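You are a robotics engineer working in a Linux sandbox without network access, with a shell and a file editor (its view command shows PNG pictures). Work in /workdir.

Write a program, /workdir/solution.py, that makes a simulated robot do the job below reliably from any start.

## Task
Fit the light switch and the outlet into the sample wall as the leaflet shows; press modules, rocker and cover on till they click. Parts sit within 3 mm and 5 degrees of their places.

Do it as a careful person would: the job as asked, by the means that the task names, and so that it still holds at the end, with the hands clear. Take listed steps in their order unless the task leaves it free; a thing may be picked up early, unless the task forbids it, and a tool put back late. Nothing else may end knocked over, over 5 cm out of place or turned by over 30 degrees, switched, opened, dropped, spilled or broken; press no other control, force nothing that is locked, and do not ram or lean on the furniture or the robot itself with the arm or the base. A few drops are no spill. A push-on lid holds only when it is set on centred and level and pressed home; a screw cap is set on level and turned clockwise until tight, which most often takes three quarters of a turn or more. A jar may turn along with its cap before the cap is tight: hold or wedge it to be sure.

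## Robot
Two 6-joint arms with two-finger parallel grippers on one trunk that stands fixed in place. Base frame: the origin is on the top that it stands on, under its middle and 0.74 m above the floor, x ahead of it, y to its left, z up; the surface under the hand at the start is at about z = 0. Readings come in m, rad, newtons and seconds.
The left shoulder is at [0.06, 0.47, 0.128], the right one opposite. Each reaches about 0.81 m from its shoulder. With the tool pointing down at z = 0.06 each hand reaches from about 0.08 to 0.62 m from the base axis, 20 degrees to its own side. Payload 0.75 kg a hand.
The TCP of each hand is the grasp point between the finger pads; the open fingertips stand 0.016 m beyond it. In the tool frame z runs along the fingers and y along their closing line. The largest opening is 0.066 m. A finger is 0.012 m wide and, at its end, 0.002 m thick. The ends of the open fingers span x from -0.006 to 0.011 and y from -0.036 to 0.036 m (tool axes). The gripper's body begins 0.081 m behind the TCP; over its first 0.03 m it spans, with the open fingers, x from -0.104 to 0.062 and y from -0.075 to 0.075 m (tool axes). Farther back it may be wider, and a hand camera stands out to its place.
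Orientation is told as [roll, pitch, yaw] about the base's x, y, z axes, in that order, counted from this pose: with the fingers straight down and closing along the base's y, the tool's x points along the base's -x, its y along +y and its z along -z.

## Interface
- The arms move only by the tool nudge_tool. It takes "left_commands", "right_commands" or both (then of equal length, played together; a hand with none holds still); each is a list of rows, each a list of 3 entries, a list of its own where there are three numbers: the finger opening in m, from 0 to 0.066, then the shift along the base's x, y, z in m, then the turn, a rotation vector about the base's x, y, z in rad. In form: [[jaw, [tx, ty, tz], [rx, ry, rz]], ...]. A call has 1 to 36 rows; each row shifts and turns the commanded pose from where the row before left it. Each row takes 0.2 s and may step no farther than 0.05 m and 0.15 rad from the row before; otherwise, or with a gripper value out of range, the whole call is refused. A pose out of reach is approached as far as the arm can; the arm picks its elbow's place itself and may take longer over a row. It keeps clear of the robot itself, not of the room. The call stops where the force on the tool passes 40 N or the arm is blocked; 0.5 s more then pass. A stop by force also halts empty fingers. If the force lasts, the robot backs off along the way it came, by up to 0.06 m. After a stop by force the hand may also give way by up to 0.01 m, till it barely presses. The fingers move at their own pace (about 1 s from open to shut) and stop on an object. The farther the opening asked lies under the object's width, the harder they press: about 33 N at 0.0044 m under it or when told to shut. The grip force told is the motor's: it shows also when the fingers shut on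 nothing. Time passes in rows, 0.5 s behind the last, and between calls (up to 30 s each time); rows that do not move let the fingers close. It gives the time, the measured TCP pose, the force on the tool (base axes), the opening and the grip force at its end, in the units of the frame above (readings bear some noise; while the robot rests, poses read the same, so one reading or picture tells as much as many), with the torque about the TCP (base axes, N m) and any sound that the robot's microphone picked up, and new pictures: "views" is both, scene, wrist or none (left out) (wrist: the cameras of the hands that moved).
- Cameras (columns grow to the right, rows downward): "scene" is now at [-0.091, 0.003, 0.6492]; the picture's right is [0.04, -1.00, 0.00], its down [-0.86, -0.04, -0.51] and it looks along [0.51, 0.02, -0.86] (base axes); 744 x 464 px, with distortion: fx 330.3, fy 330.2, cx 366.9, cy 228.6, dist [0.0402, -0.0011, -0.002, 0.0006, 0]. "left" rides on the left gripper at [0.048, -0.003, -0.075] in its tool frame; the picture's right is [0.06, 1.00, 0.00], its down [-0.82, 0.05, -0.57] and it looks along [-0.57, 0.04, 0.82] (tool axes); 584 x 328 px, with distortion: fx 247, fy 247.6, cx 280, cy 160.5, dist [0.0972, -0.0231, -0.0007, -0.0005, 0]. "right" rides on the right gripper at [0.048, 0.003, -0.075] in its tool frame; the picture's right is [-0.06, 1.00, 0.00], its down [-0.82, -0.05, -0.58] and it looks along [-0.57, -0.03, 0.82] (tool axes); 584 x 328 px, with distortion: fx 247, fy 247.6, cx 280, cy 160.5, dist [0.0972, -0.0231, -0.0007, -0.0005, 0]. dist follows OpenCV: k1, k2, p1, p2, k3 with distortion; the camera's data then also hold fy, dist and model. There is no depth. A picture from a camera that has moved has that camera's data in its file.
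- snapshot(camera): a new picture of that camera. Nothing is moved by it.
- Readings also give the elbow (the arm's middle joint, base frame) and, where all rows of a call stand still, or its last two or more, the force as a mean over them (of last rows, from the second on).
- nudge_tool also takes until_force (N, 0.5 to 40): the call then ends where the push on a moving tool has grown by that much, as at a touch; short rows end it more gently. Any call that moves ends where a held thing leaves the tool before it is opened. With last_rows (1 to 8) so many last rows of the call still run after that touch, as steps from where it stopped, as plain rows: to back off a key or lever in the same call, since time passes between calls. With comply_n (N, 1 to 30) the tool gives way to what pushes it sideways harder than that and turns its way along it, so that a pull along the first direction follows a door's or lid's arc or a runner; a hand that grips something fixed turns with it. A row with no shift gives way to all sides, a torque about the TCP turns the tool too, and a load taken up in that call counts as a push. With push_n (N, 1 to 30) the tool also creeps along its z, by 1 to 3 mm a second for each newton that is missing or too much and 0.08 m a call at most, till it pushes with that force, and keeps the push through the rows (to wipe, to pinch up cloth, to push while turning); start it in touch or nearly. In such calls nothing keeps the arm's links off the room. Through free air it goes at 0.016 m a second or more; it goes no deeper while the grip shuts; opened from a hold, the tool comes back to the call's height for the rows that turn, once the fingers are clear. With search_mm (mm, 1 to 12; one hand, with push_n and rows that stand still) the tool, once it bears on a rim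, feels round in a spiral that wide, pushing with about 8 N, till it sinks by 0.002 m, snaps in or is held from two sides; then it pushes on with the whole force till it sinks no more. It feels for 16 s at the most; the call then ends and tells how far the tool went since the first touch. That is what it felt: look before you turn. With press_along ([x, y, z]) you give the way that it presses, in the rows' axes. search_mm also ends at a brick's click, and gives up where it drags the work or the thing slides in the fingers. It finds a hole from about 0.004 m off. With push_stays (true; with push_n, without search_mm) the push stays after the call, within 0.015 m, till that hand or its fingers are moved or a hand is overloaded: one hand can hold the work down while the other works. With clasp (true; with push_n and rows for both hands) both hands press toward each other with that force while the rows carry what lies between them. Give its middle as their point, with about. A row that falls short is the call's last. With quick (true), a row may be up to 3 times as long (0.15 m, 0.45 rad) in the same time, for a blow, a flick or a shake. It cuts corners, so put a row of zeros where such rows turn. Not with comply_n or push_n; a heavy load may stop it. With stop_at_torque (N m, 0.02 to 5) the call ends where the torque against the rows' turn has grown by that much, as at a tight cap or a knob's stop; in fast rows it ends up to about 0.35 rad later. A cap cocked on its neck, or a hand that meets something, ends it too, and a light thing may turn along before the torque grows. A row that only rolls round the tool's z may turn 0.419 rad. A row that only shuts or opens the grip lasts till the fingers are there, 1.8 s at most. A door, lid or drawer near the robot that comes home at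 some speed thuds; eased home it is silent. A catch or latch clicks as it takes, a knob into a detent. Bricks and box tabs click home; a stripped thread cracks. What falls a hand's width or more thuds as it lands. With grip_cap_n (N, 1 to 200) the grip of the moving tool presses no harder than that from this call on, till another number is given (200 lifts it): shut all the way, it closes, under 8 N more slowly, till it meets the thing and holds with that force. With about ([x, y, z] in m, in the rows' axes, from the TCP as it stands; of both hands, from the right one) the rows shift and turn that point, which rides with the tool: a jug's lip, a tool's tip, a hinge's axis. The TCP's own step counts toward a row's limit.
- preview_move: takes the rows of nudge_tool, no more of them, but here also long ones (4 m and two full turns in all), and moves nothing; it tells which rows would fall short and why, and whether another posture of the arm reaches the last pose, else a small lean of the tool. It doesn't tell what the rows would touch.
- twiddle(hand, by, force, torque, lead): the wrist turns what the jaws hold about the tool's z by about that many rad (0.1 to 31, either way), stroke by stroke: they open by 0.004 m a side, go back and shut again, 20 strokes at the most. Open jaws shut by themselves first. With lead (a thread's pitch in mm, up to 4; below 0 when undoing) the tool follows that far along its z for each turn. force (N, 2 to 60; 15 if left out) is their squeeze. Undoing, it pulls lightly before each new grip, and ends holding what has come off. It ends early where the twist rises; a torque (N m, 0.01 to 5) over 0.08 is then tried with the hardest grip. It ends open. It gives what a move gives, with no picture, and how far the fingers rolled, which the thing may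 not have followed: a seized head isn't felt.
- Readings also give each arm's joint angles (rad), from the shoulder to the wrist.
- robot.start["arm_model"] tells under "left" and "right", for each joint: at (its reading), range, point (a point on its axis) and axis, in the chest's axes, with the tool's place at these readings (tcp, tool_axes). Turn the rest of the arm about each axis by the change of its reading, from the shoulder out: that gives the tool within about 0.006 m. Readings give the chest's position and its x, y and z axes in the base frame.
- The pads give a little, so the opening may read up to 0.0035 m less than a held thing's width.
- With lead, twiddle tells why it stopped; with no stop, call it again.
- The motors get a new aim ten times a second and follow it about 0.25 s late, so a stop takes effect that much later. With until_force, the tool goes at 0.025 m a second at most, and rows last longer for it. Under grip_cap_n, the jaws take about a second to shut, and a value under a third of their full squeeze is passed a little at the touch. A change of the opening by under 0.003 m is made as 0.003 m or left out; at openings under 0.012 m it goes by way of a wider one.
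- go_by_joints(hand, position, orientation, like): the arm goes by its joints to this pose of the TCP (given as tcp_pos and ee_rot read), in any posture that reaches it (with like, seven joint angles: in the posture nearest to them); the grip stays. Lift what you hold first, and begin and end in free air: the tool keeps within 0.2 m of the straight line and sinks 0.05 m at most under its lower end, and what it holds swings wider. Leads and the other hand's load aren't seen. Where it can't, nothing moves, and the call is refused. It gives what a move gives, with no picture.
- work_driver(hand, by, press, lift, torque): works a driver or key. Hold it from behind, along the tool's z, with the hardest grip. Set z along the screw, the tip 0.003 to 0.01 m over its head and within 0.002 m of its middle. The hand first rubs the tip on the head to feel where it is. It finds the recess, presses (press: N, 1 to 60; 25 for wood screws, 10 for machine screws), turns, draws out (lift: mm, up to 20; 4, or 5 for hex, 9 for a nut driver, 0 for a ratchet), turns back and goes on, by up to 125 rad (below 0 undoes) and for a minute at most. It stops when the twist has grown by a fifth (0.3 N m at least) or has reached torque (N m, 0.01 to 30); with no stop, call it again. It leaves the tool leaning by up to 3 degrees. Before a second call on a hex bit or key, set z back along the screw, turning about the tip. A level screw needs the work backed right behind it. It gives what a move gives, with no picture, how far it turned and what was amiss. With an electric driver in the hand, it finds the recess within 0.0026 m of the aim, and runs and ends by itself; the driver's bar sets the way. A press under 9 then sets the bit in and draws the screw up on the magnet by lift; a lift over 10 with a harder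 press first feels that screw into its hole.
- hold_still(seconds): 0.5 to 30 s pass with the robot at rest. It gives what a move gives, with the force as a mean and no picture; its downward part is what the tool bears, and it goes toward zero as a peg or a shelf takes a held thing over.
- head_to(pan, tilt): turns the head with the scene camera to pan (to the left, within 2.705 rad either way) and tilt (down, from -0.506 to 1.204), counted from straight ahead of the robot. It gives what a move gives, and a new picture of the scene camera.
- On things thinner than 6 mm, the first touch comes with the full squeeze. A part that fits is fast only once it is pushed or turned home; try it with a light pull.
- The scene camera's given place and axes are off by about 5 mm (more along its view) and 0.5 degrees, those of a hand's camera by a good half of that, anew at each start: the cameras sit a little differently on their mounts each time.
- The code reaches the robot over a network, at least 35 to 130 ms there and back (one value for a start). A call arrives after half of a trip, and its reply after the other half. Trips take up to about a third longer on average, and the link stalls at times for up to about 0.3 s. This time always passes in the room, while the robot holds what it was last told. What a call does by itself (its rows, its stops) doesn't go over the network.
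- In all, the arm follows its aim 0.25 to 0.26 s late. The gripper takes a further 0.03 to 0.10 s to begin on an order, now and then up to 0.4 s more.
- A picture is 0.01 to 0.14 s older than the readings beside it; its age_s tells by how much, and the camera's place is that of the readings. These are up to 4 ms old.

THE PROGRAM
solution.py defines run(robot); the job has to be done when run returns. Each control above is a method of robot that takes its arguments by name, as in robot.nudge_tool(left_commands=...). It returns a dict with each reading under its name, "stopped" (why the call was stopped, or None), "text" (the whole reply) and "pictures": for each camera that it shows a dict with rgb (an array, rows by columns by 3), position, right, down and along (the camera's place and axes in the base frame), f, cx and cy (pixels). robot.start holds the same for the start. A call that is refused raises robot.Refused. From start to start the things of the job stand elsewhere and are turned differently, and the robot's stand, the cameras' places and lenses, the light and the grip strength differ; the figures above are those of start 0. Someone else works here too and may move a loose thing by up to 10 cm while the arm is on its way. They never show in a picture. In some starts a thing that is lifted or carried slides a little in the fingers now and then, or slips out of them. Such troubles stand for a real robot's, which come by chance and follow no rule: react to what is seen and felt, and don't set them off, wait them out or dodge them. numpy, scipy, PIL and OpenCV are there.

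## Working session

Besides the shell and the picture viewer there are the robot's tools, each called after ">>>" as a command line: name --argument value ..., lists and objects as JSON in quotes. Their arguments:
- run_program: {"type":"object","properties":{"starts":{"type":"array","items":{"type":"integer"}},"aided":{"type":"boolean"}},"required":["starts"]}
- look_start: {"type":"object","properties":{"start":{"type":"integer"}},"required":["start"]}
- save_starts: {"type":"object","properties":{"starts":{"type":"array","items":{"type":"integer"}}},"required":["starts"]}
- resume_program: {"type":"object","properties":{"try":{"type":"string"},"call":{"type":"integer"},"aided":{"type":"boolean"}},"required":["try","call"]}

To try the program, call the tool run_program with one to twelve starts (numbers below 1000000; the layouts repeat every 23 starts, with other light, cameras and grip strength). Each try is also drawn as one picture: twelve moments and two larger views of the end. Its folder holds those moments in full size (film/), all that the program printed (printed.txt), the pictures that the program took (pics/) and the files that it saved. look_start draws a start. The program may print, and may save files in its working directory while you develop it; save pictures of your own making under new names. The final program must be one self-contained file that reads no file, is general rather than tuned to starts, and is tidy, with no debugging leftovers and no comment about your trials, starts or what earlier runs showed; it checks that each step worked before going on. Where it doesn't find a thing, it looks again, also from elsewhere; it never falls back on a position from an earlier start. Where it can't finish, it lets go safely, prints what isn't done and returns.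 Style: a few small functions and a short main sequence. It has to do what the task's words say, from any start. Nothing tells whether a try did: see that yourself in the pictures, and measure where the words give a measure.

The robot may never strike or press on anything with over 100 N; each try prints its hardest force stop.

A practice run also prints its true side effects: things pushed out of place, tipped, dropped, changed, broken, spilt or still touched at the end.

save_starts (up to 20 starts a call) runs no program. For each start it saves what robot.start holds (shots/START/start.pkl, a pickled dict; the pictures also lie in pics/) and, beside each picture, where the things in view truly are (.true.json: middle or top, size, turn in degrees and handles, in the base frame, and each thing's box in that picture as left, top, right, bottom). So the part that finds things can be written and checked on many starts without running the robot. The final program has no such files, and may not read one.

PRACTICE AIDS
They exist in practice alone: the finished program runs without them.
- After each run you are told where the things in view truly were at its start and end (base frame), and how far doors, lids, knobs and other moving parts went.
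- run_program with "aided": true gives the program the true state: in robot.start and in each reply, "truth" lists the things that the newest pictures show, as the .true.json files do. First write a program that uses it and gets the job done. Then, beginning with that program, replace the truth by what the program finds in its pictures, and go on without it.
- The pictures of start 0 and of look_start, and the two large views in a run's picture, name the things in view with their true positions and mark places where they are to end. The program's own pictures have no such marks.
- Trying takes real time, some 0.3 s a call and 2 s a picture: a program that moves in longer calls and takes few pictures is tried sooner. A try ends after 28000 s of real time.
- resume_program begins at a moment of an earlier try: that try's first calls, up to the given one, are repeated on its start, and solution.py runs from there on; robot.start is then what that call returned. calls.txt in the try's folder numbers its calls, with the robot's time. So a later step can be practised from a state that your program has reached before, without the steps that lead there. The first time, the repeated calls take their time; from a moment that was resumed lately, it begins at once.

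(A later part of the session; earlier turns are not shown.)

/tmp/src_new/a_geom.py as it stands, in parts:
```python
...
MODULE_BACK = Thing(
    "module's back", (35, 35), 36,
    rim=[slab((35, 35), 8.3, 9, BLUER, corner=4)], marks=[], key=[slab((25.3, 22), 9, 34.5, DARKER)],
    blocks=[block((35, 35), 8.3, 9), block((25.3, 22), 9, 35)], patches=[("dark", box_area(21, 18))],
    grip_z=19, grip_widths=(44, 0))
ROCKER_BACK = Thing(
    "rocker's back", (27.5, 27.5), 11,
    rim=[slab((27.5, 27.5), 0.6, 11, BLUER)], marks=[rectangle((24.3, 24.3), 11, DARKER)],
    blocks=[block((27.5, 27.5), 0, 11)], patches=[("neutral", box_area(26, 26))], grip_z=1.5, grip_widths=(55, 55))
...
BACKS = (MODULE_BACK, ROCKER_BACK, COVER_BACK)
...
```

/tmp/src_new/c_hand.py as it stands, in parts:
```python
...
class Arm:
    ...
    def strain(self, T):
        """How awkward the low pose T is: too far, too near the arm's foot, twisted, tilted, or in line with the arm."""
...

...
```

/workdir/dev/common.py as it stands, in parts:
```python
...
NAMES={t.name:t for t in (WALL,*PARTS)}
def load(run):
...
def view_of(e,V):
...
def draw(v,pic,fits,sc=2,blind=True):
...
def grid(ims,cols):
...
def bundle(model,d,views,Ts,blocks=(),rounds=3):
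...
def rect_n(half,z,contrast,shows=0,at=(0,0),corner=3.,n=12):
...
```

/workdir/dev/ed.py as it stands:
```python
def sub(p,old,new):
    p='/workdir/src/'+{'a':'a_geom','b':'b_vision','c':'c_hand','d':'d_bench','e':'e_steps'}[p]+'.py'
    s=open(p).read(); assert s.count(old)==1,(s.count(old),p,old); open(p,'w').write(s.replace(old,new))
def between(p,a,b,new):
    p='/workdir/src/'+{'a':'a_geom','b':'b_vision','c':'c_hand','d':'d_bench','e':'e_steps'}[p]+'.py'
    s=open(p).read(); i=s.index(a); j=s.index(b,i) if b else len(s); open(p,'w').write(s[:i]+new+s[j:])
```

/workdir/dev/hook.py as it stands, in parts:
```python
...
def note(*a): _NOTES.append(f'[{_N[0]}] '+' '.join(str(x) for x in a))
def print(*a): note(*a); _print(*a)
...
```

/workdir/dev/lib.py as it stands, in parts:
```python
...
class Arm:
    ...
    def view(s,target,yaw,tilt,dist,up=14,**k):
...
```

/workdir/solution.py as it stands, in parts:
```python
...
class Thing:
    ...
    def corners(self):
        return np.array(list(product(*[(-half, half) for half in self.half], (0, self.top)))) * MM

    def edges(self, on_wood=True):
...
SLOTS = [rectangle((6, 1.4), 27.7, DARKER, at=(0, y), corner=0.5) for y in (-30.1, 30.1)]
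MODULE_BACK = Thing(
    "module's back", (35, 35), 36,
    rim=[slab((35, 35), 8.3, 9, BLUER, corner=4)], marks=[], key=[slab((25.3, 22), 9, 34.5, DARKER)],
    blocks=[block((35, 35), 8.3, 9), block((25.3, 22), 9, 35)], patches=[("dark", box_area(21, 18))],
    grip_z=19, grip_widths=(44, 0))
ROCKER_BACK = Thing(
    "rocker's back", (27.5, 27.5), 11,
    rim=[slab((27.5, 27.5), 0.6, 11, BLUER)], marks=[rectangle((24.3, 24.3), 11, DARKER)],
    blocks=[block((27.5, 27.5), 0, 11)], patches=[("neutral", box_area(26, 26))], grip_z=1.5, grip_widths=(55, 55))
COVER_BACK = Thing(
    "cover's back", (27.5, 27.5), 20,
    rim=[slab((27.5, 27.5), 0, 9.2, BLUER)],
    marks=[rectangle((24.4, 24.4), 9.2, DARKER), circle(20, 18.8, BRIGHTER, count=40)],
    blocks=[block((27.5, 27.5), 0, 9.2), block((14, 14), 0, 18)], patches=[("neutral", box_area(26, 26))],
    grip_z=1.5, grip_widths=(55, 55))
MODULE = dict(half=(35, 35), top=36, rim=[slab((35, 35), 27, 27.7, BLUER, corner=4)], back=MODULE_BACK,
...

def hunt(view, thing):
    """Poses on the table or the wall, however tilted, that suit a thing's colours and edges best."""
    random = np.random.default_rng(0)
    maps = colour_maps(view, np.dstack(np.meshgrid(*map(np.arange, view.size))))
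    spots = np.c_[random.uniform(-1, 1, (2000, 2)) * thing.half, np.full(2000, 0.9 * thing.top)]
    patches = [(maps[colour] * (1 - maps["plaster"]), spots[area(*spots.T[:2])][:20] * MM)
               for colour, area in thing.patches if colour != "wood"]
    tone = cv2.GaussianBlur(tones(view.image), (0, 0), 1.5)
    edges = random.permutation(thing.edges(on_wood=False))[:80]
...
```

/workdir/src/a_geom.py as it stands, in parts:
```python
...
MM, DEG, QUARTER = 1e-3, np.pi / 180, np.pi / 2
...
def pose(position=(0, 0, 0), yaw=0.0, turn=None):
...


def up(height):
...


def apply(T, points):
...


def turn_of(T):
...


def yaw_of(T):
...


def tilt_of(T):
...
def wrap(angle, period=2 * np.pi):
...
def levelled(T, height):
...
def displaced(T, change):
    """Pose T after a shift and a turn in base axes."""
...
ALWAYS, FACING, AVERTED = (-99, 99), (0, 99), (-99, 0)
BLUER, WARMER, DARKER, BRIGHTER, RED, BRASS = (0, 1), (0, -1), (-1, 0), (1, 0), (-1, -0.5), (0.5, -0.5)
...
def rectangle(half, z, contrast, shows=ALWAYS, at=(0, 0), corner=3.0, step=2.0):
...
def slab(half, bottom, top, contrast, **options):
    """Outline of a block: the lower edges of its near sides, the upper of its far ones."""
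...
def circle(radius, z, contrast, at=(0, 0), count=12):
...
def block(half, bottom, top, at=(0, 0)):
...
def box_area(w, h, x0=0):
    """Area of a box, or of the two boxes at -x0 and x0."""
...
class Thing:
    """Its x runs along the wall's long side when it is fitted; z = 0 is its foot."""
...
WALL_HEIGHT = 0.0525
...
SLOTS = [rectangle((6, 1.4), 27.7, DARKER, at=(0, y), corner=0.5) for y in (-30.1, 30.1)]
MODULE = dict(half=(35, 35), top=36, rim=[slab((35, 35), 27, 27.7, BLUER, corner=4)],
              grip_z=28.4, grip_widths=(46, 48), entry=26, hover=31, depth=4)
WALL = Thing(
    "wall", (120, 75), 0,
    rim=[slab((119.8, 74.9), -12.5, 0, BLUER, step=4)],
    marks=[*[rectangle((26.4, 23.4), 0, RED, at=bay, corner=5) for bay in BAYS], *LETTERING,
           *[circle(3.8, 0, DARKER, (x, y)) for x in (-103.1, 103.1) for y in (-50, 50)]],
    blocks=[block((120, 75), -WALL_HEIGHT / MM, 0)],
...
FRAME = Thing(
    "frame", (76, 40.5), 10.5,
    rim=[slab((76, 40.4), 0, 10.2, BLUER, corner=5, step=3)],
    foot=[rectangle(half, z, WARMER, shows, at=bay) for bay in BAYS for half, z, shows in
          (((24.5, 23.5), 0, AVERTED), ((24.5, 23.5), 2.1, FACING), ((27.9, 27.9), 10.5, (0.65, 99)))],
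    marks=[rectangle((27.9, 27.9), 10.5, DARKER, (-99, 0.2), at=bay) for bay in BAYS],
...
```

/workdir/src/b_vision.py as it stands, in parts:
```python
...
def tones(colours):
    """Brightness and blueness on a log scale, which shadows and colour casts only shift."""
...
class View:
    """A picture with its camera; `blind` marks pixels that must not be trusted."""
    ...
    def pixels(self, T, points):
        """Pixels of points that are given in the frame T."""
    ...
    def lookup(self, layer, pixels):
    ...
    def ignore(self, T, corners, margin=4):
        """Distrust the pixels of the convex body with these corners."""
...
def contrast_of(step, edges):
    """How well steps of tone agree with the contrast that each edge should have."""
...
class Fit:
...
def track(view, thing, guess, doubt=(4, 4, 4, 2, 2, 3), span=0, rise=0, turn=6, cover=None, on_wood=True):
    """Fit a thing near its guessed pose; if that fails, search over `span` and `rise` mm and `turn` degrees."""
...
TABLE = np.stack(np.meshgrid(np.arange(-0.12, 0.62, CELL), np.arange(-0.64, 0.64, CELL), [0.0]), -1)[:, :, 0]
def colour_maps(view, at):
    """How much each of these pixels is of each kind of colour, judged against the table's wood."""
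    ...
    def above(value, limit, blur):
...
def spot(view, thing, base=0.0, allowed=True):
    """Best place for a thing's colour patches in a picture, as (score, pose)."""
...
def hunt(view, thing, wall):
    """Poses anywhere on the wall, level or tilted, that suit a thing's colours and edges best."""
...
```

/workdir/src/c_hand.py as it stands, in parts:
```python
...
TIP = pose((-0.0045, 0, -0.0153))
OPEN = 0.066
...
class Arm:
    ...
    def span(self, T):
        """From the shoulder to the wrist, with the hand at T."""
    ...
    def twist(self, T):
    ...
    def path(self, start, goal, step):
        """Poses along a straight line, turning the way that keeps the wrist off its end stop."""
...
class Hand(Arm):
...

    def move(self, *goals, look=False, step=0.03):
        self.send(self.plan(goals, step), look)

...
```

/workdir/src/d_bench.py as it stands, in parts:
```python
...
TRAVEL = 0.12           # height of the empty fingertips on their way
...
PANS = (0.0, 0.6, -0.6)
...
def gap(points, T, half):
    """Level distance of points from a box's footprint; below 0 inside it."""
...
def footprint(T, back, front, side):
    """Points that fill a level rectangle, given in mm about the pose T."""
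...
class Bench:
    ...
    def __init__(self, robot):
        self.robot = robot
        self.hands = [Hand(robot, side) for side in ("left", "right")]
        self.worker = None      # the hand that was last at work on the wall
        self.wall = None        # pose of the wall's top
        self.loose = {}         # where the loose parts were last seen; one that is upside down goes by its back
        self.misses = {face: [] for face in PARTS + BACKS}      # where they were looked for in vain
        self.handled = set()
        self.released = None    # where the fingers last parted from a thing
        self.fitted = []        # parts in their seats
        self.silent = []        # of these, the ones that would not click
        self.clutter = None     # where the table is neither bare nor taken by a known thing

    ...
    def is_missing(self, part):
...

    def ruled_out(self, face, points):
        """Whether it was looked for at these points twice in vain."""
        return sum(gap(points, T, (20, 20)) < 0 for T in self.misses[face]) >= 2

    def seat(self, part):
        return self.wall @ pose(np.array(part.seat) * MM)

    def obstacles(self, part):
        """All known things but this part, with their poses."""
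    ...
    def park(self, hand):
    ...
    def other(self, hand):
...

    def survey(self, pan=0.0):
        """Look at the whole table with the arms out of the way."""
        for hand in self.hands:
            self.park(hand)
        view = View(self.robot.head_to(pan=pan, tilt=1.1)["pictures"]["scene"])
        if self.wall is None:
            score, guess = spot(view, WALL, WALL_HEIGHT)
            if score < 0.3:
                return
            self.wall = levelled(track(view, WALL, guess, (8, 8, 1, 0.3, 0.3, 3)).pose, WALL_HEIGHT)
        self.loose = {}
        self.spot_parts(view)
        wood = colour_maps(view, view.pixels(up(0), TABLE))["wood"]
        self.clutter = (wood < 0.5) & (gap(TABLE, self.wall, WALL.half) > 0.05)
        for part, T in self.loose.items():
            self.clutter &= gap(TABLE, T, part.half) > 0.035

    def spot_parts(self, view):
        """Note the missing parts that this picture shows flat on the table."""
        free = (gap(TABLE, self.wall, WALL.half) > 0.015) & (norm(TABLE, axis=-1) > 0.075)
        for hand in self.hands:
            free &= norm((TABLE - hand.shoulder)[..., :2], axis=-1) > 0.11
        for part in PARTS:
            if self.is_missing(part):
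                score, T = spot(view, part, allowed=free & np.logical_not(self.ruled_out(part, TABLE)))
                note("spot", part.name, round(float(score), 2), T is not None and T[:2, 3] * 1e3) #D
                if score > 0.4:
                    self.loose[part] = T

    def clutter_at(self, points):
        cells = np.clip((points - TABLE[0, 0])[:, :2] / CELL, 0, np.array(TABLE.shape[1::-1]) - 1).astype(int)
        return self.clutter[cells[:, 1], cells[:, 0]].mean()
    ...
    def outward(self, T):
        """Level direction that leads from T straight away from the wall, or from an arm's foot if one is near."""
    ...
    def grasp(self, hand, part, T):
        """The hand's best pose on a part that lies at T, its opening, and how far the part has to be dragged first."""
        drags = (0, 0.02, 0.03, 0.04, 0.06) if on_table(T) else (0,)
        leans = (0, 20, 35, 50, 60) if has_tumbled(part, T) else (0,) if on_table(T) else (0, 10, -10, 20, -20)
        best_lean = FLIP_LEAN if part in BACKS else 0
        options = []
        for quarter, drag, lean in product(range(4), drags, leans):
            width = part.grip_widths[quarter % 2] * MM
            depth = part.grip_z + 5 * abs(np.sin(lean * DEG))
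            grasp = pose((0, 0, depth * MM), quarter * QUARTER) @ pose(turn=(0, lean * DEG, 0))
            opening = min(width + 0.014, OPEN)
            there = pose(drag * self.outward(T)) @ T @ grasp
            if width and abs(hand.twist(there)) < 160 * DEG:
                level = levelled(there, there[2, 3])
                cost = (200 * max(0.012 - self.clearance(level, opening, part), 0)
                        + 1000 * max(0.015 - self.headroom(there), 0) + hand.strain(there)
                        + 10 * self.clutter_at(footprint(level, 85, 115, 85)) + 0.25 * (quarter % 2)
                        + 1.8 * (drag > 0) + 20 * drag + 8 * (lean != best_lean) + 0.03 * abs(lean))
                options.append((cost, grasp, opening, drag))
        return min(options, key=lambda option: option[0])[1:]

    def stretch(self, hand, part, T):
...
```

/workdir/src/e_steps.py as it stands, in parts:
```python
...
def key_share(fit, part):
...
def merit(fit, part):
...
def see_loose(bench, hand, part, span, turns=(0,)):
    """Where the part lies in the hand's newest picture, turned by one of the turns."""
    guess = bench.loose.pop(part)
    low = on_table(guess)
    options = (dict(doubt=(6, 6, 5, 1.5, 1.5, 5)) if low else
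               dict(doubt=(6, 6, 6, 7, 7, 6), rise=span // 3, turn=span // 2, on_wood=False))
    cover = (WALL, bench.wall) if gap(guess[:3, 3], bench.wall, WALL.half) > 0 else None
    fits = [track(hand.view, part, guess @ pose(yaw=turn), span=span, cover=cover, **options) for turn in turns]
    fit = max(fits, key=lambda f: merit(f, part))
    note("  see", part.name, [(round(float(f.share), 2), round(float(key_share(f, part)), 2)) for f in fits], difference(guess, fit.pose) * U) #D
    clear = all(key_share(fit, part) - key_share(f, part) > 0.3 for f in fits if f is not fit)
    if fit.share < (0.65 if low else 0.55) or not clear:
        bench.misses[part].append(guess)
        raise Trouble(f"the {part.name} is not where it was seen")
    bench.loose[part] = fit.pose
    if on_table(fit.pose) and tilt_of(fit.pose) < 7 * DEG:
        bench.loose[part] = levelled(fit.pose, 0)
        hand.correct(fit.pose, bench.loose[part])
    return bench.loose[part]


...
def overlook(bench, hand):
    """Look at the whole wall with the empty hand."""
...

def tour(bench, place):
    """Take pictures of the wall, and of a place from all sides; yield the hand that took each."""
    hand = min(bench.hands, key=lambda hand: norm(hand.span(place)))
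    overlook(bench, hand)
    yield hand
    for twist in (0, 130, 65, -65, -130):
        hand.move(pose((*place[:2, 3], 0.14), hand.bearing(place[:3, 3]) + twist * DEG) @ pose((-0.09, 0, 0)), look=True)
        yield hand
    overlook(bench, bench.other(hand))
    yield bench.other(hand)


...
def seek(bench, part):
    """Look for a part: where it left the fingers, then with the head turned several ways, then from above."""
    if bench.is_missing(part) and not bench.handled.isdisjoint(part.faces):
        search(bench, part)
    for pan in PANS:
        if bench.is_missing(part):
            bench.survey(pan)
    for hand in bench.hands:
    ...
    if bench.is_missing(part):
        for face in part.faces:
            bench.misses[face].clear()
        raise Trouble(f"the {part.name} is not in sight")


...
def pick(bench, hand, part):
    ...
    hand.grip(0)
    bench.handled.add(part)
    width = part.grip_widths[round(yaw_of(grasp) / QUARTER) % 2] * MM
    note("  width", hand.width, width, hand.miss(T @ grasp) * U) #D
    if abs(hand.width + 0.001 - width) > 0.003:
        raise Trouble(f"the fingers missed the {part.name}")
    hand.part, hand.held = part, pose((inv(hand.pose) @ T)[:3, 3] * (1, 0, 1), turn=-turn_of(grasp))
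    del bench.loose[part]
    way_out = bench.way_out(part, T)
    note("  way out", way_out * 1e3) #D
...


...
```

View /workdir/dev/a.png

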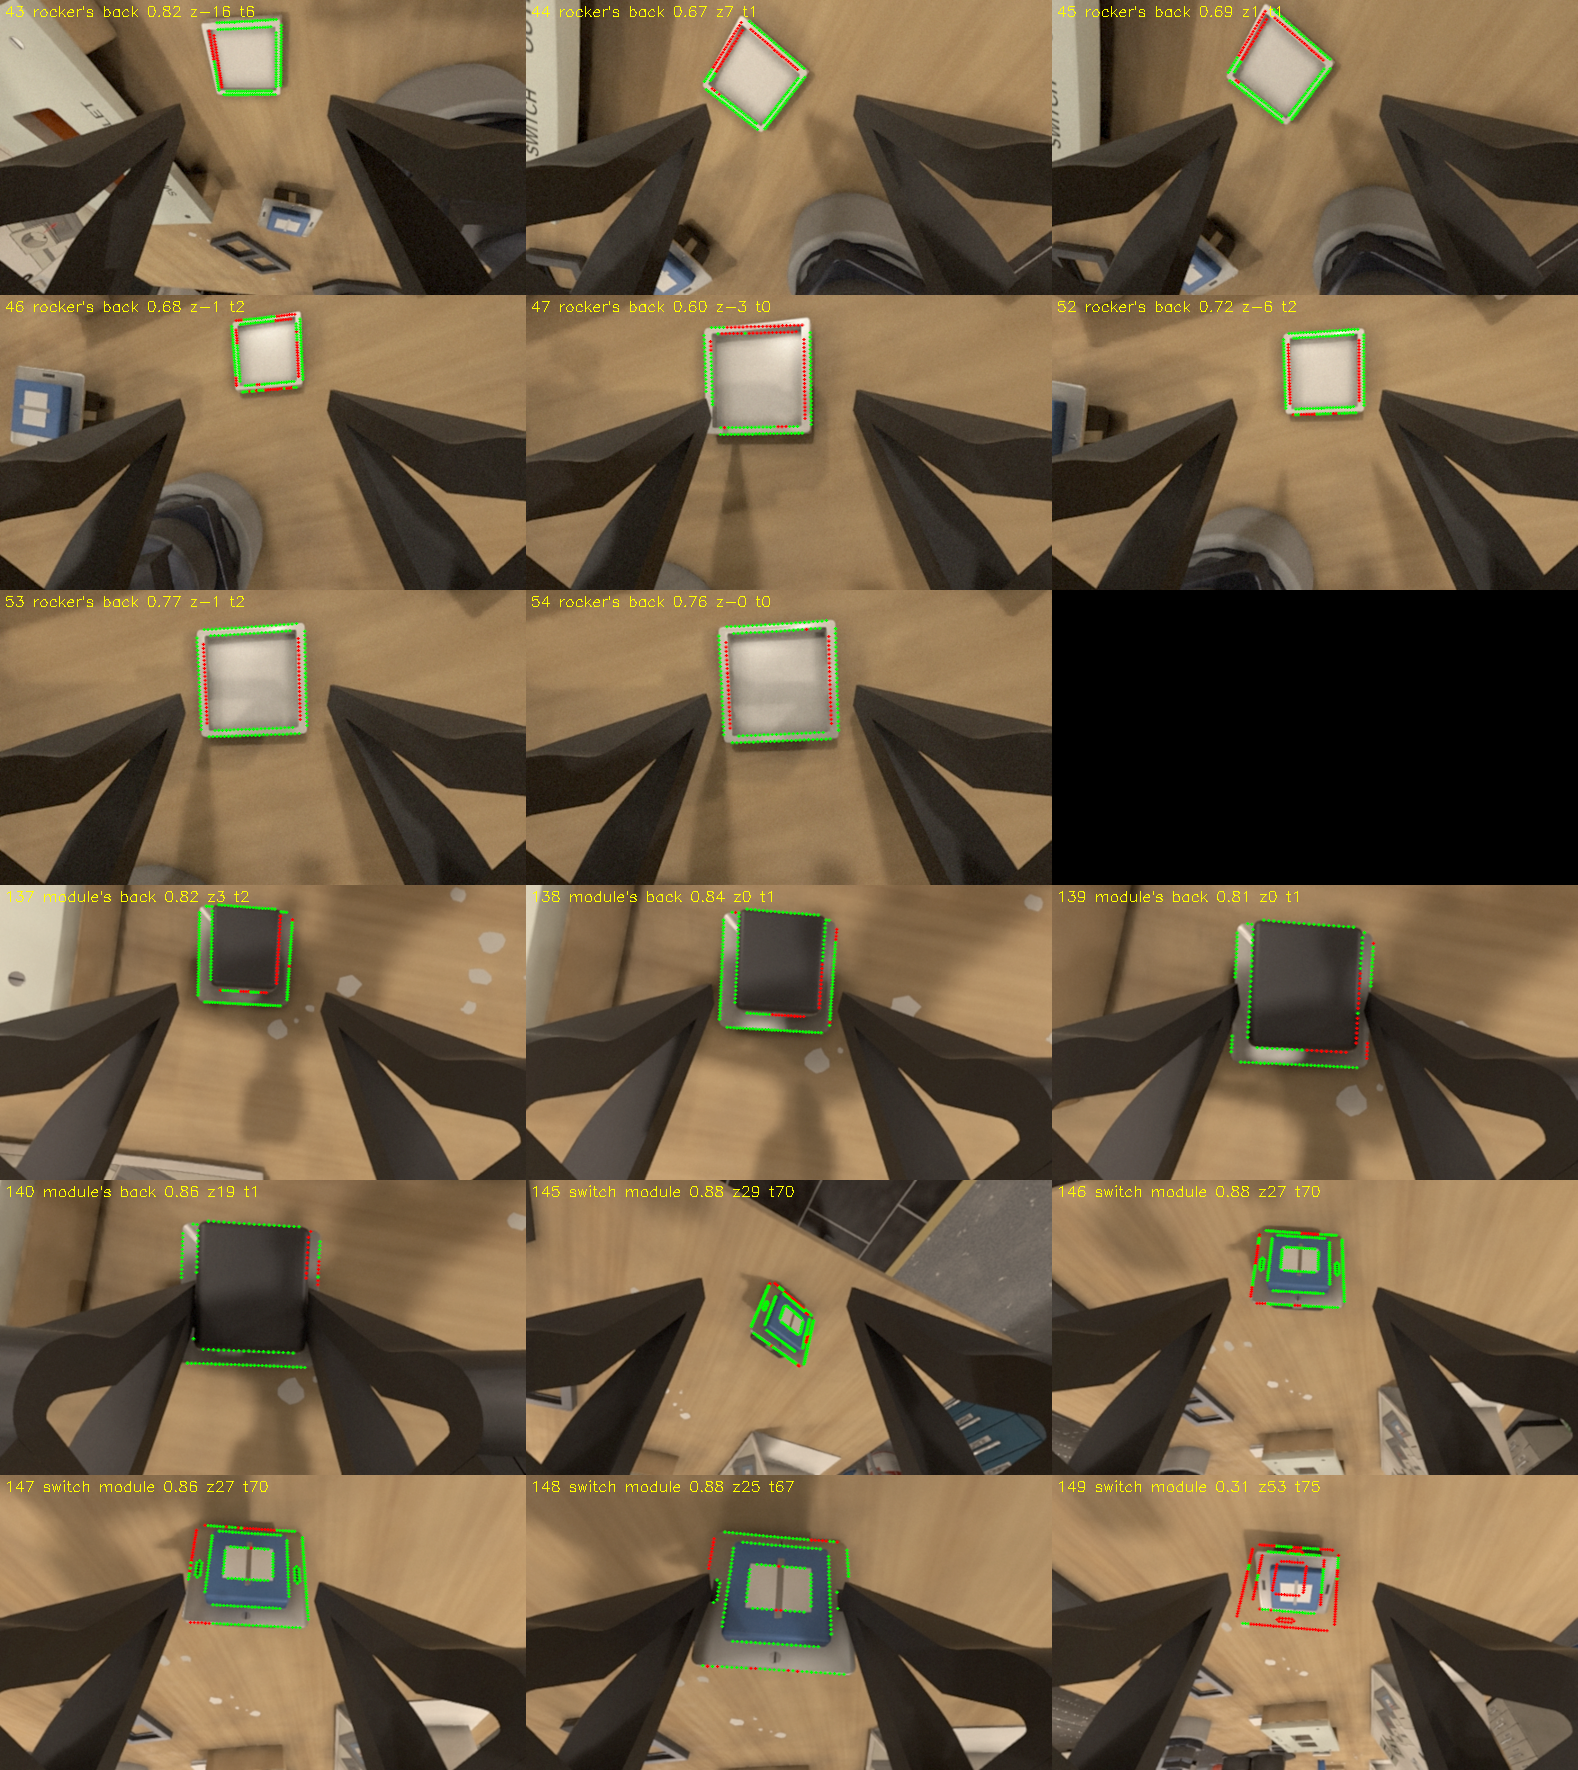

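```bash
cd /workdir/dev && cat > t20.py <<'EOF'
from common import *
def data(run,ns,name):
    L,V=load(run); vs,Ts,ps=[],[],[]
    for n in ns:
        e=max([e for e in L if e['n']==n and e['thing']==name],key=lambda e:e['found'].sum()); vs.append(view_of(e,V)); Ts.append(e['pose']); ps.append(V[n])
    return vs,Ts,ps
def show(vs,Ts,ps,fits,E):
    return [cv2.getRectSubPix(draw(v,p,[(E,T,f.seen,f.found)],2.5,False),(400,400),tuple(map(float,v.pixels(T,np.array([[0,0,.01]]))[0]*2.5))) for v,T,p,f in zip(vs,Ts,ps,fits)]
def sl(half,b,t,c,**o): return np.vstack([rect_n(half,b,c,FACING,**o),rect_n(half,t,c,AVERTED,**o)])
A=[]
vs,Ts,ps=data('030_start17',(43,44,45,46,47,52,53,54),"rocker's back")
m=lambda d:np.vstack([sl((d['w'],27.5),d['b'],11,BLUER,n=24),rect_n((d['i'],d['j']),11,DARKER,ALWAYS,n=20)])
for it in range(2): d,Ts,fits=bundle(m,dict(w=27.5,b=1,i=24.8,j=24.8) if it==0 else d,vs,Ts,ROCKER_BACK.blocks)
A+=show(vs,Ts,ps,fits,m(d))
vs,Ts,ps=data('030_start14',(137,138,139,140),"module's back")
m=lambda d:np.vstack([sl((35,35),8.3,9,BLUER,corner=4,n=25),sl((d['w'],d['h']),9,d['t'],DARKER,n=20)])
d,Ts,fits=bundle(m,dict(w=25.3,h=22,t=34.5),vs,Ts,MODULE_BACK.blocks); A+=show(vs,Ts,ps,fits,m(d))
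cv2.imwrite('a.png',grid(A,4))
EOF
python3 t20.py
```

```text
{'w': 27.52, 'b': 10.11, 'i': 24.46, 'j': 23.48} 0.08066101175943745 [np.float64(1.0), np.float64(1.0), np.float64(1.0), np.float64(0.98), np.float64(0.91), np.float64(1.0), np.float64(1.0), np.float64(0.98)]
{'w': 27.52, 'b': 10.1, 'i': 24.46, 'j': 23.49} 0.08155450580818037 [np.float64(1.0), np.float64(1.0), np.float64(1.0), np.float64(0.98), np.float64(0.91), np.float64(1.0), np.float64(1.0), np.float64(0.98)]
{'w': 25.64, 'h': 22.66, 't': 32.35} 0.12022720910471861 [np.float64(0.86), np.float64(0.87), np.float64(0.98), np.float64(0.97)]
```

View /workdir/dev/a.png

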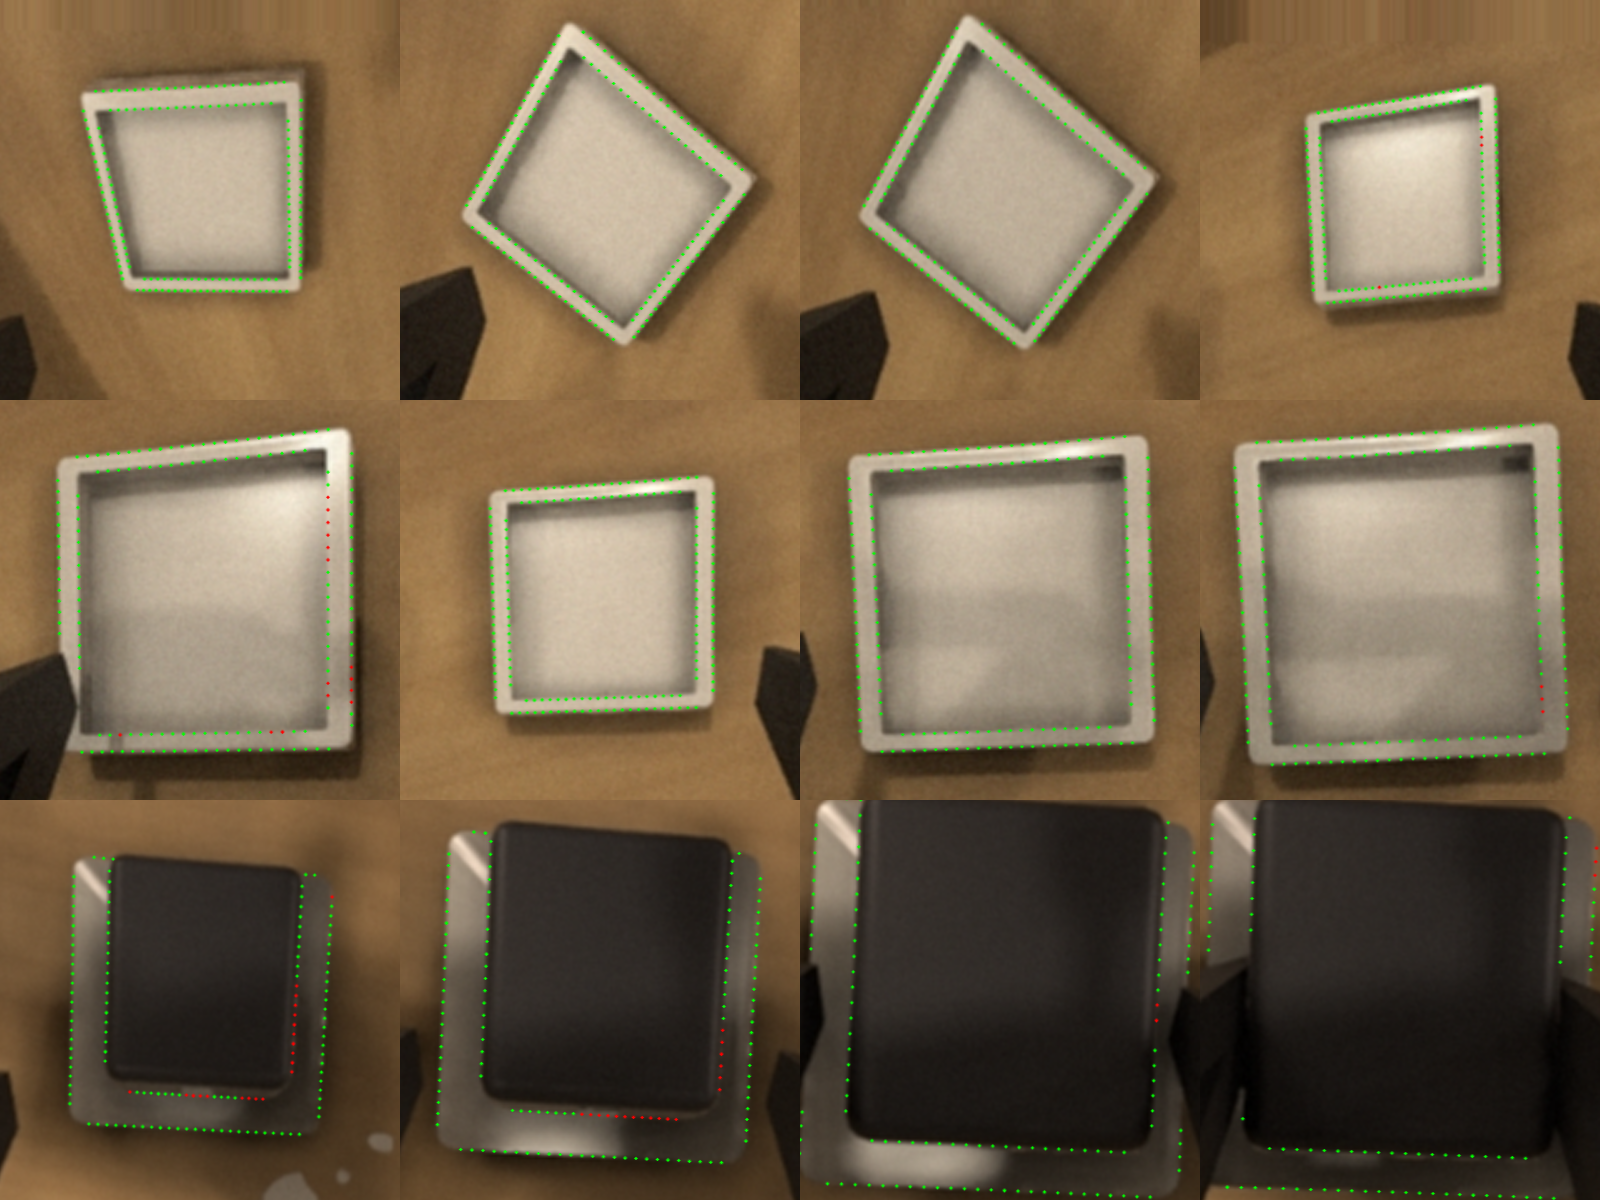

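```bash
cd /workdir/dev && python3 - <<'EOF'
from ed import *
between('a','MODULE_BACK = Thing(','MODULE = dict(','''MODULE_BACK = Thing(
    "module's back", (35, 35), 36,
    rim=[slab((35, 35), 8.3, 9, BLUER, corner=4)], marks=[], key=[slab((25.7, 22.7), 9, 32.8, DARKER, corner=4)],
    blocks=[block((35, 35), 8.3, 9), block((25.7, 22.7), 0, 33)], patches=[("dark", box_area(21, 18))],
    grip_z=17, grip_widths=(46, 0))
ROCKER_BACK = Thing(
    "rocker's back", (27.5, 27.5), 11,
    rim=[rectangle((27.5, 27.5), 11, BLUER)], marks=[], key=[rectangle((24.5, 23.5), 11, DARKER)],
    blocks=[block((27.5, 27.5), 0, 11)], patches=[("neutral", box_area(26, 26))], grip_z=1, grip_widths=(55, 55))
COVER_BACK = Thing(
    "cover's back", (27.5, 27.5), 20,
    rim=[rectangle((27.5, 27.5), 9.2, BLUER)], marks=[circle(20, 18.8, BRIGHTER, count=40)],
    key=[rectangle((24.5, 23.5), 9.2, DARKER)], blocks=[block((27.5, 27.5), 0, 9.2), block((14, 14), 0, 18)],
    patches=[("neutral", box_area(26, 26))], grip_z=1, grip_widths=(55, 55))
''')
sub('a','''        return np.array(list(product(*[(-half, half) for half in self.half], (0, self.top)))) * MM
''','''        return np.array(list(product(*zip(np.min(self.blocks, (0, 1)), np.max(self.blocks, (0, 1))))))
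''')
between('b','def hunt(view, thing):','','''def hunt(view, thing, middle, spread):
    """Poses, however tilted, that suit a thing's colours and edges best, within `spread` of the pose `middle`."""
    random = np.random.default_rng(0)
    maps = colour_maps(view, np.dstack(np.meshgrid(*map(np.arange, view.size))))
    spots = np.c_[random.uniform(-1, 1, (2000, 2)) * thing.half, np.full(2000, 0.9 * thing.top)]
    patches = [(maps[colour] * (1 - maps["plaster"]), spots[area(*spots.T[:2])][:20] * MM)
               for colour, area in thing.patches if colour != "wood"]
    tone = cv2.GaussianBlur(tones(view.image), (0, 0), 1.5)
    edges = random.permutation(thing.edges(on_wood=False))[:80]
    inside, outside = (edges[:, :3] + np.cross(edges[:, 3:6], (0, 0, side * MM)) for side in (-1.6, 1.6))
    top = np.array((0, 0, thing.top * MM))

    def judge(cloud):
        """Scores of guesses; each is the place of the thing's top, its tilt and its yaw."""
        turns = Rotation.from_rotvec(cloud[:, 3:] * (1, 1, 0)) * Rotation.from_rotvec(cloud[:, 3:] * (0, 0, 1))

        def sample(layer, points):
            placed = (points - top) @ turns.inv().as_matrix() + cloud[:, None, :3]
            return view.lookup(layer, view.pixels(up(0), placed))

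        sight = turns.inv().apply(view.pose[:3, 3] - cloud[:, :3])
        within = (abs(apply(inv(middle), cloud[:, :3] - turns.apply(top / 2))) < spread).all(1)
        contrast = contrast_of(sample(tone, inside) - sample(tone, outside), edges)
        return (np.clip(contrast, 0, 0.3).mean(1) * np.prod([sample(*patch).mean(1) for patch in patches], 0)
                * within * (sight[:, 2] > 0.45 * norm(sight, axis=1)))

    count = 30000
    places = apply(middle, random.uniform(-1, 1, (10 * count, 3)) * spread) + top / 2
    likely = cv2.GaussianBlur(patches[0][0], (0, 0), 10) * (view.blind == 0) + 1e-9
    weights = view.lookup(likely, view.pixels(up(0), places))
    yaw = random.uniform(0, np.pi, count)
    axis = yaw + QUARTER * random.integers(4, size=count) + random.normal(size=count) * random.choice([0.05, 1], count)
    tilt = random.random(count) * random.choice([25 * DEG, 100 * DEG], count)
    cloud = np.c_[random.choice(places, count, p=weights / weights.sum()), tilt * np.cos(axis), tilt * np.sin(axis), yaw]
    for keep, stride in zip(np.geomspace(400, 24, 12).astype(int), np.geomspace(1.2, 0.2, 12)):
        cloud = cloud[np.argsort(-judge(cloud))]
        distinct = np.unique(cloud // (0.012, 0.012, 1, 20 * DEG, 20 * DEG, 99), axis=0, return_index=True)[1]
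        cloud = cloud[np.sort(distinct)[:keep], None]
        steps = random.normal(size=(len(cloud), 24, 6)) * stride * np.repeat((4 * MM, 6 * DEG), 3)
        cloud = np.hstack([cloud, cloud + steps])
        cloud = cloud[np.arange(len(cloud)), judge(cloud.reshape(-1, 6)).reshape(len(cloud), -1).argmax(1)]
    return [pose(guess[:3], turn=(*guess[3:5], 0)) @ pose(-top, guess[5]) for guess in cloud]
''')
sub('c','''    def move(self, *goals, look=False, step=0.03):''','''    def reaches(self, goal):
        """Whether the robot would let the hand come down to this pose."""
        goal = displaced(goal, -self.error)
        way = [self.reading, *self.path(self.reading, up(0.1) @ goal, 0.1)[2::3], up(0.1) @ goal, goal @ up(-0.005)]
        way = [T @ inv(TIP) for T in way]
        rows = [[OPEN, step[:3].tolist(), step[3:].tolist()] for step in map(difference, way, way[1:])]
        return "every row is in reach" in self.robot.preview_move(**{f"{self.side}_commands": rows})["text"]

    def move(self, *goals, look=False, step=0.03):''')
sub('d','''            depth = part.grip_z + 5 * abs(np.sin(lean * DEG))''','''            depth = part.grip_z + 6.5 * abs(np.sin(lean * DEG))''')
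sub('d','''                options.append((cost, grasp, opening, drag))
        return min(options, key=lambda option: option[0])[1:]
''','''                options.append((cost, there, grasp, opening, drag))
        options.sort(key=lambda option: option[0])
        return next((option for option in options if option[0] < 20 and hand.reaches(option[1])), options[0])[2:]
''')
between('d','    def survey(self, pan=0.0):','    def spot_parts(','''    def survey(self, pan=0.0):
        """Look at the whole table with the arms out of the way."""
        for hand in self.hands:
            self.park(hand)
        self.scene = view = View(self.robot.head_to(pan=pan, tilt=1.1)["pictures"]["scene"])
        if self.wall is None:
            score, guess = spot(view, WALL, WALL_HEIGHT)
            if score < 0.3:
                return
            self.wall = levelled(track(view, WALL, guess, (8, 8, 1, 0.3, 0.3, 3)).pose, WALL_HEIGHT)
        self.loose = {}
        self.spot_parts(view)
        if self.clutter is None:
            wood = colour_maps(view, view.pixels(up(0), TABLE))["wood"]
            self.clutter = (wood < 0.5) & (gap(TABLE, self.wall, WALL.half) > 0.05)
            for part, T in self.loose.items():
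                self.clutter &= gap(TABLE, T, part.half) > 0.035

    def stranger(self, part):
        """Where the last survey shows something new on the table that may be this part, if anywhere."""
        for thing, T in self.obstacles(part):
            self.scene.ignore(T, thing.corners)
        at = self.scene.pixels(up(0), TABLE)
        new = (colour_maps(self.scene, at)["wood"] < 0.5) & (self.scene.lookup(self.scene.blind, at) == 0)
        new &= cv2.blur(self.clutter * 1.0, (7, 7)) < 0.01
        score = cv2.blur(new * 1.0, (15, 15)) * np.exp(-(norm(TABLE - self.released[:3, 3], axis=-1) / 0.35) ** 2)
        place = TABLE.reshape(-1, 3)[score.argmax()]
        note("  stranger", round(score.max(), 2), place * 1e3) #D
        return pose(place + 0.03 * (self.scene.pose[:3, 3] - place)) if score.max() > 0.25 else None

''')
sub('d','''        self.clutter = None ''','''        self.scene = None       # the last survey's picture
        self.clutter = None ''')
sub('e','''    clear = all(key_share''','''    clear = part in BACKS or all(key_share''')
between('e','def tour(bench, place):','    for pan in PANS:\n        if bench.is_missing(part):','''def wall_tour(bench):
    """Take pictures of the wall from both ends; yield the hand that took each."""
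    for hand in sorted(bench.hands, key=lambda hand: norm(hand.span(bench.released))):
        overlook(bench, hand)
        yield hand


def round_tour(bench, place):
    """Take slanting pictures of a place on the table from all sides; yield the hand that took each."""
    hand = min(bench.hands, key=lambda hand: norm(hand.span(place)))
    hand.error, hand.opening = hand.wall_error, OPEN
    inward = np.arctan2(*-bench.outward(place)[1::-1])
    for turn in (0, 60, 120, 180, -60, -120):
        T = pose((*place[:2, 3], TRAVEL), inward + turn * DEG) @ pose((-0.125, 0, 0))
        if abs(hand.twist(T)) < 165 * DEG and hand.strain(T) < 60 and bench.clutter_at(footprint(T, 62, 104, 75)) < 0.4:
            hand.move(T, look=True)
            yield hand


def sightings(bench, view, face, middle, spread):
    """Good fits of a face that lies anyhow within a region, in plain view and not where another part is."""
    for guess, turn in product(hunt(view, face, middle, spread), face.turns):
        fit = track(view, face, guess @ pose(yaw=turn), (5, 5, 6, 7, 7, 6), on_wood=False)
        centre = (fit.pose @ up(face.top * MM / 2))[:3, 3]
        if (min(fit.share, key_share(fit, face)) > (0.72 if face in BACKS else 0.58)
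                and all(abs(apply(inv(middle), centre)) < np.add(spread, 0.008))
                and view.lookup(view.blind, view.pixels(fit.pose, face.edges()[:, :3])).mean() < 0.4
                and all(gap(centre, T, other.half) > -0.008 for other, T in bench.loose.items() if other is not FRAME)):
            yield fit


def search(bench, part, tour, middle, spread):
    """Look through a region for a part that has left the fingers: it may have tumbled, or fallen into its seat."""
    finds = []
    for hand in tour:
        finds += [(merit(fit, face), face, fit.pose, hand) for face in part.faces
                  for fit in sightings(bench, hand.view, face, middle, spread)]
        finds.sort(key=lambda find: -find[0])
        note("  hunt", [(round(float(m), 2), f.name, T[:3, 3] * 1e3, round(tilt_of(T) / DEG)) for m, f, T, _ in finds[:1]]) #D
        if finds and finds[0][0] > 1.75:
            break
    for _, face, T, hand in finds[:1]:
        off = inv(bench.seat(part)) @ T
        if face is part and norm(off[:3, 3]) < 6 * MM and abs(wrap(yaw_of(off), np.pi)) < 5 * DEG:
            bench.fitted.append(part)
            bench.worker = hand
        else:
            bench.loose[face] = T


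def recover(bench, part):
    """Look for a part that has left the fingers on the wall, then wherever something new lies on the table."""
    search(bench, part, wall_tour(bench), bench.wall @ up(0.013), (0.13, 0.085, 0.024))
    if bench.is_missing(part):
        bench.survey()
        if bench.is_missing(part) or bench.misses[part]:
            bench.loose.pop(part, None)
            place = bench.stranger(part)
            spread = 0.1 if place is None else 0.02 + part.half[0] * MM / 2
            place = levelled(bench.released if place is None else place, 0.018)
            search(bench, part, round_tour(bench, place), place, (spread, spread, 0.024))


def seek(bench, part):
    """Look for a missing part, at last with the head turned several ways and then from above."""
    if bench.is_missing(part) and not bench.handled.isdisjoint(part.faces):
        recover(bench, part)
''')
sub('e','''        for face in part.faces:
            bench.misses[face].clear()
''','''        bench.misses[part].clear()
''')
sub('e','''    bench.handled.add(part)
    width''','''    bench.handled.add(part)
    del bench.loose[part]
    width''')
sub('e','''turn=-turn_of(grasp))
    del bench.loose[part]
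''','''turn=-turn_of(grasp))
''')
between('d','    def ruled_out(','    def seat(','')
sub('d','''                score, T = spot(view, part, allowed=free & np.logical_not(self.ruled_out(part, TABLE)))
''','''                misses = sum(gap(TABLE, T, (20, 20)) < 0 for T in self.misses[part])
                score, T = spot(view, part, allowed=free & (misses < 2))
''')
sub('d','''shows flat on the table."""''','''shows flat on the table, but not where one was missed twice."""''')
EOF
cat > t21.py <<'EOF'
# region hunts on saved samples
from common import *
import time
from multiprocessing import Pool
def one(a):
    r,s,k=a; p,cam,blind=s['views'][k][:3]; part=NAMES[s['part']]; t=s['truth']
    v=View(p,cam); v.blind=blind; c=np.array(t['centre']); t0=time.time()
    b=types.SimpleNamespace(loose={},wall=s['wall'])
    reg=(s['wall']@up(0.013),(0.13,0.085,0.024)) if c[2]>0.04 else (pose((c[0]+.008,c[1]-.008,0.018)),(0.037,0.037,0.024))
    F=[(merit(f,face),face,f) for face in part.faces for f in sightings(b,v,face,*reg)]
    if not F: return 'miss',f"{r} {k} {part.name} {t['tilt']}"
    m,face,f=max(F,key=lambda x:x[0]); tilt=tilt_of(f.pose)/DEG; tilt=tilt if face is part else 180-tilt
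    err=norm((f.pose@up(part.top*MM/2))[:3,3]-c)*1e3
    return ('ok' if err<22 and abs(tilt-t['tilt'])<10 else 'FALSE')+('+' if m>1.75 else ''),f"{r} {k} {part.name} {t['tilt']} m{m:.2f} t{tilt:.0f} e{err:.0f} {time.time()-t0:.1f}s"
jobs=[]
for r in sys.argv[1:]:
  for d in sorted(glob.glob(f'/workdir/runs/{r}*/samples.pkl')):
    for i,s in enumerate(pickle.load(open(d,'rb'))):
        if s['truth']: jobs+=[((d[14:25],i),s,k) for k in range(len(s['views']))]
cv2.setNumThreads(1)
R=Pool(2).map(one,jobs)
for st,txt in R:
    if st!='ok+': print(st,txt)
print({k:sum(r[0]==k for r in R) for k in {r[0] for r in R}})
EOF
time OMP_NUM_THREADS=1 python3 t21.py 024 025 028
```

```text
miss ('024_start4/', 2) 0 outlet module 22
miss ('024_start4/', 2) 1 outlet module 22
miss ('025_start4/', 0) 1 outlet module 23
ok ('025_start4/', 1) 0 frame 11 m1.73 t11 e2 2.9s
ok ('025_start4/', 3) 1 frame 0 m1.72 t0 e2 3.1s
ok ('025_start4/', 4) 0 frame 0 m1.64 t0 e3 2.8s
ok ('025_start4/', 5) 1 rocker 0 m1.72 t3 e3 5.7s
ok ('025_start4/', 9) 1 cover 0 m1.65 t1 e2 6.2s
ok ('025_start8/', 0) 0 outlet module 27 m1.36 t27 e11 6.0s
FALSE ('025_start8/', 1) 1 frame 11 m1.22 t7 e26 3.0s
miss ('025_start8/', 7) 1 rocker 18
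miss ('025_start8/', 11) 1 cover 3
ok ('025_start8/', 12) 1 cover 0 m1.51 t1 e11 6.2s
miss ('028_start10', 0) 0 cover 19
ok ('028_start10', 0) 1 cover 19 m1.52 t19 e9 5.7s
ok ('028_start10', 2) 0 switch module 69 m1.63 t67 e10 5.9s
miss ('028_start10', 2) 1 switch module 69
miss ('028_start10', 2) 2 switch module 69
miss ('028_start13', 0) 2 rocker 180
ok ('028_start13', 2) 0 switch module 62 m1.39 t66 e8 5.2s
miss ('028_start13', 2) 1 switch module 62
miss ('028_start13', 2) 2 switch module 62
ok ('028_start14', 0) 0 cover 180 m1.55 t179 e2 5.8s
miss ('028_start14', 0) 2 cover 180
miss ('028_start14', 1) 0 rocker 180
ok ('028_start14', 2) 0 switch module 180 m1.69 t180 e6 5.6s
miss ('028_start14', 2) 1 switch module 180
ok ('028_start14', 2) 2 switch module 180 m1.62 t179 e6 5.8s
miss ('028_start15', 1) 0 rocker 158
ok ('028_start15', 1) 1 rocker 158 m1.55 t164 e6 6.0s
miss ('028_start15', 2) 0 outlet module 41
miss ('028_start15', 2) 1 outlet module 41
{'ok+': 68, 'miss': 17, 'FALSE': 1, 'ok': 14}
real	4m40.660s
user	7m58.947s
sys	0m43.941s
```

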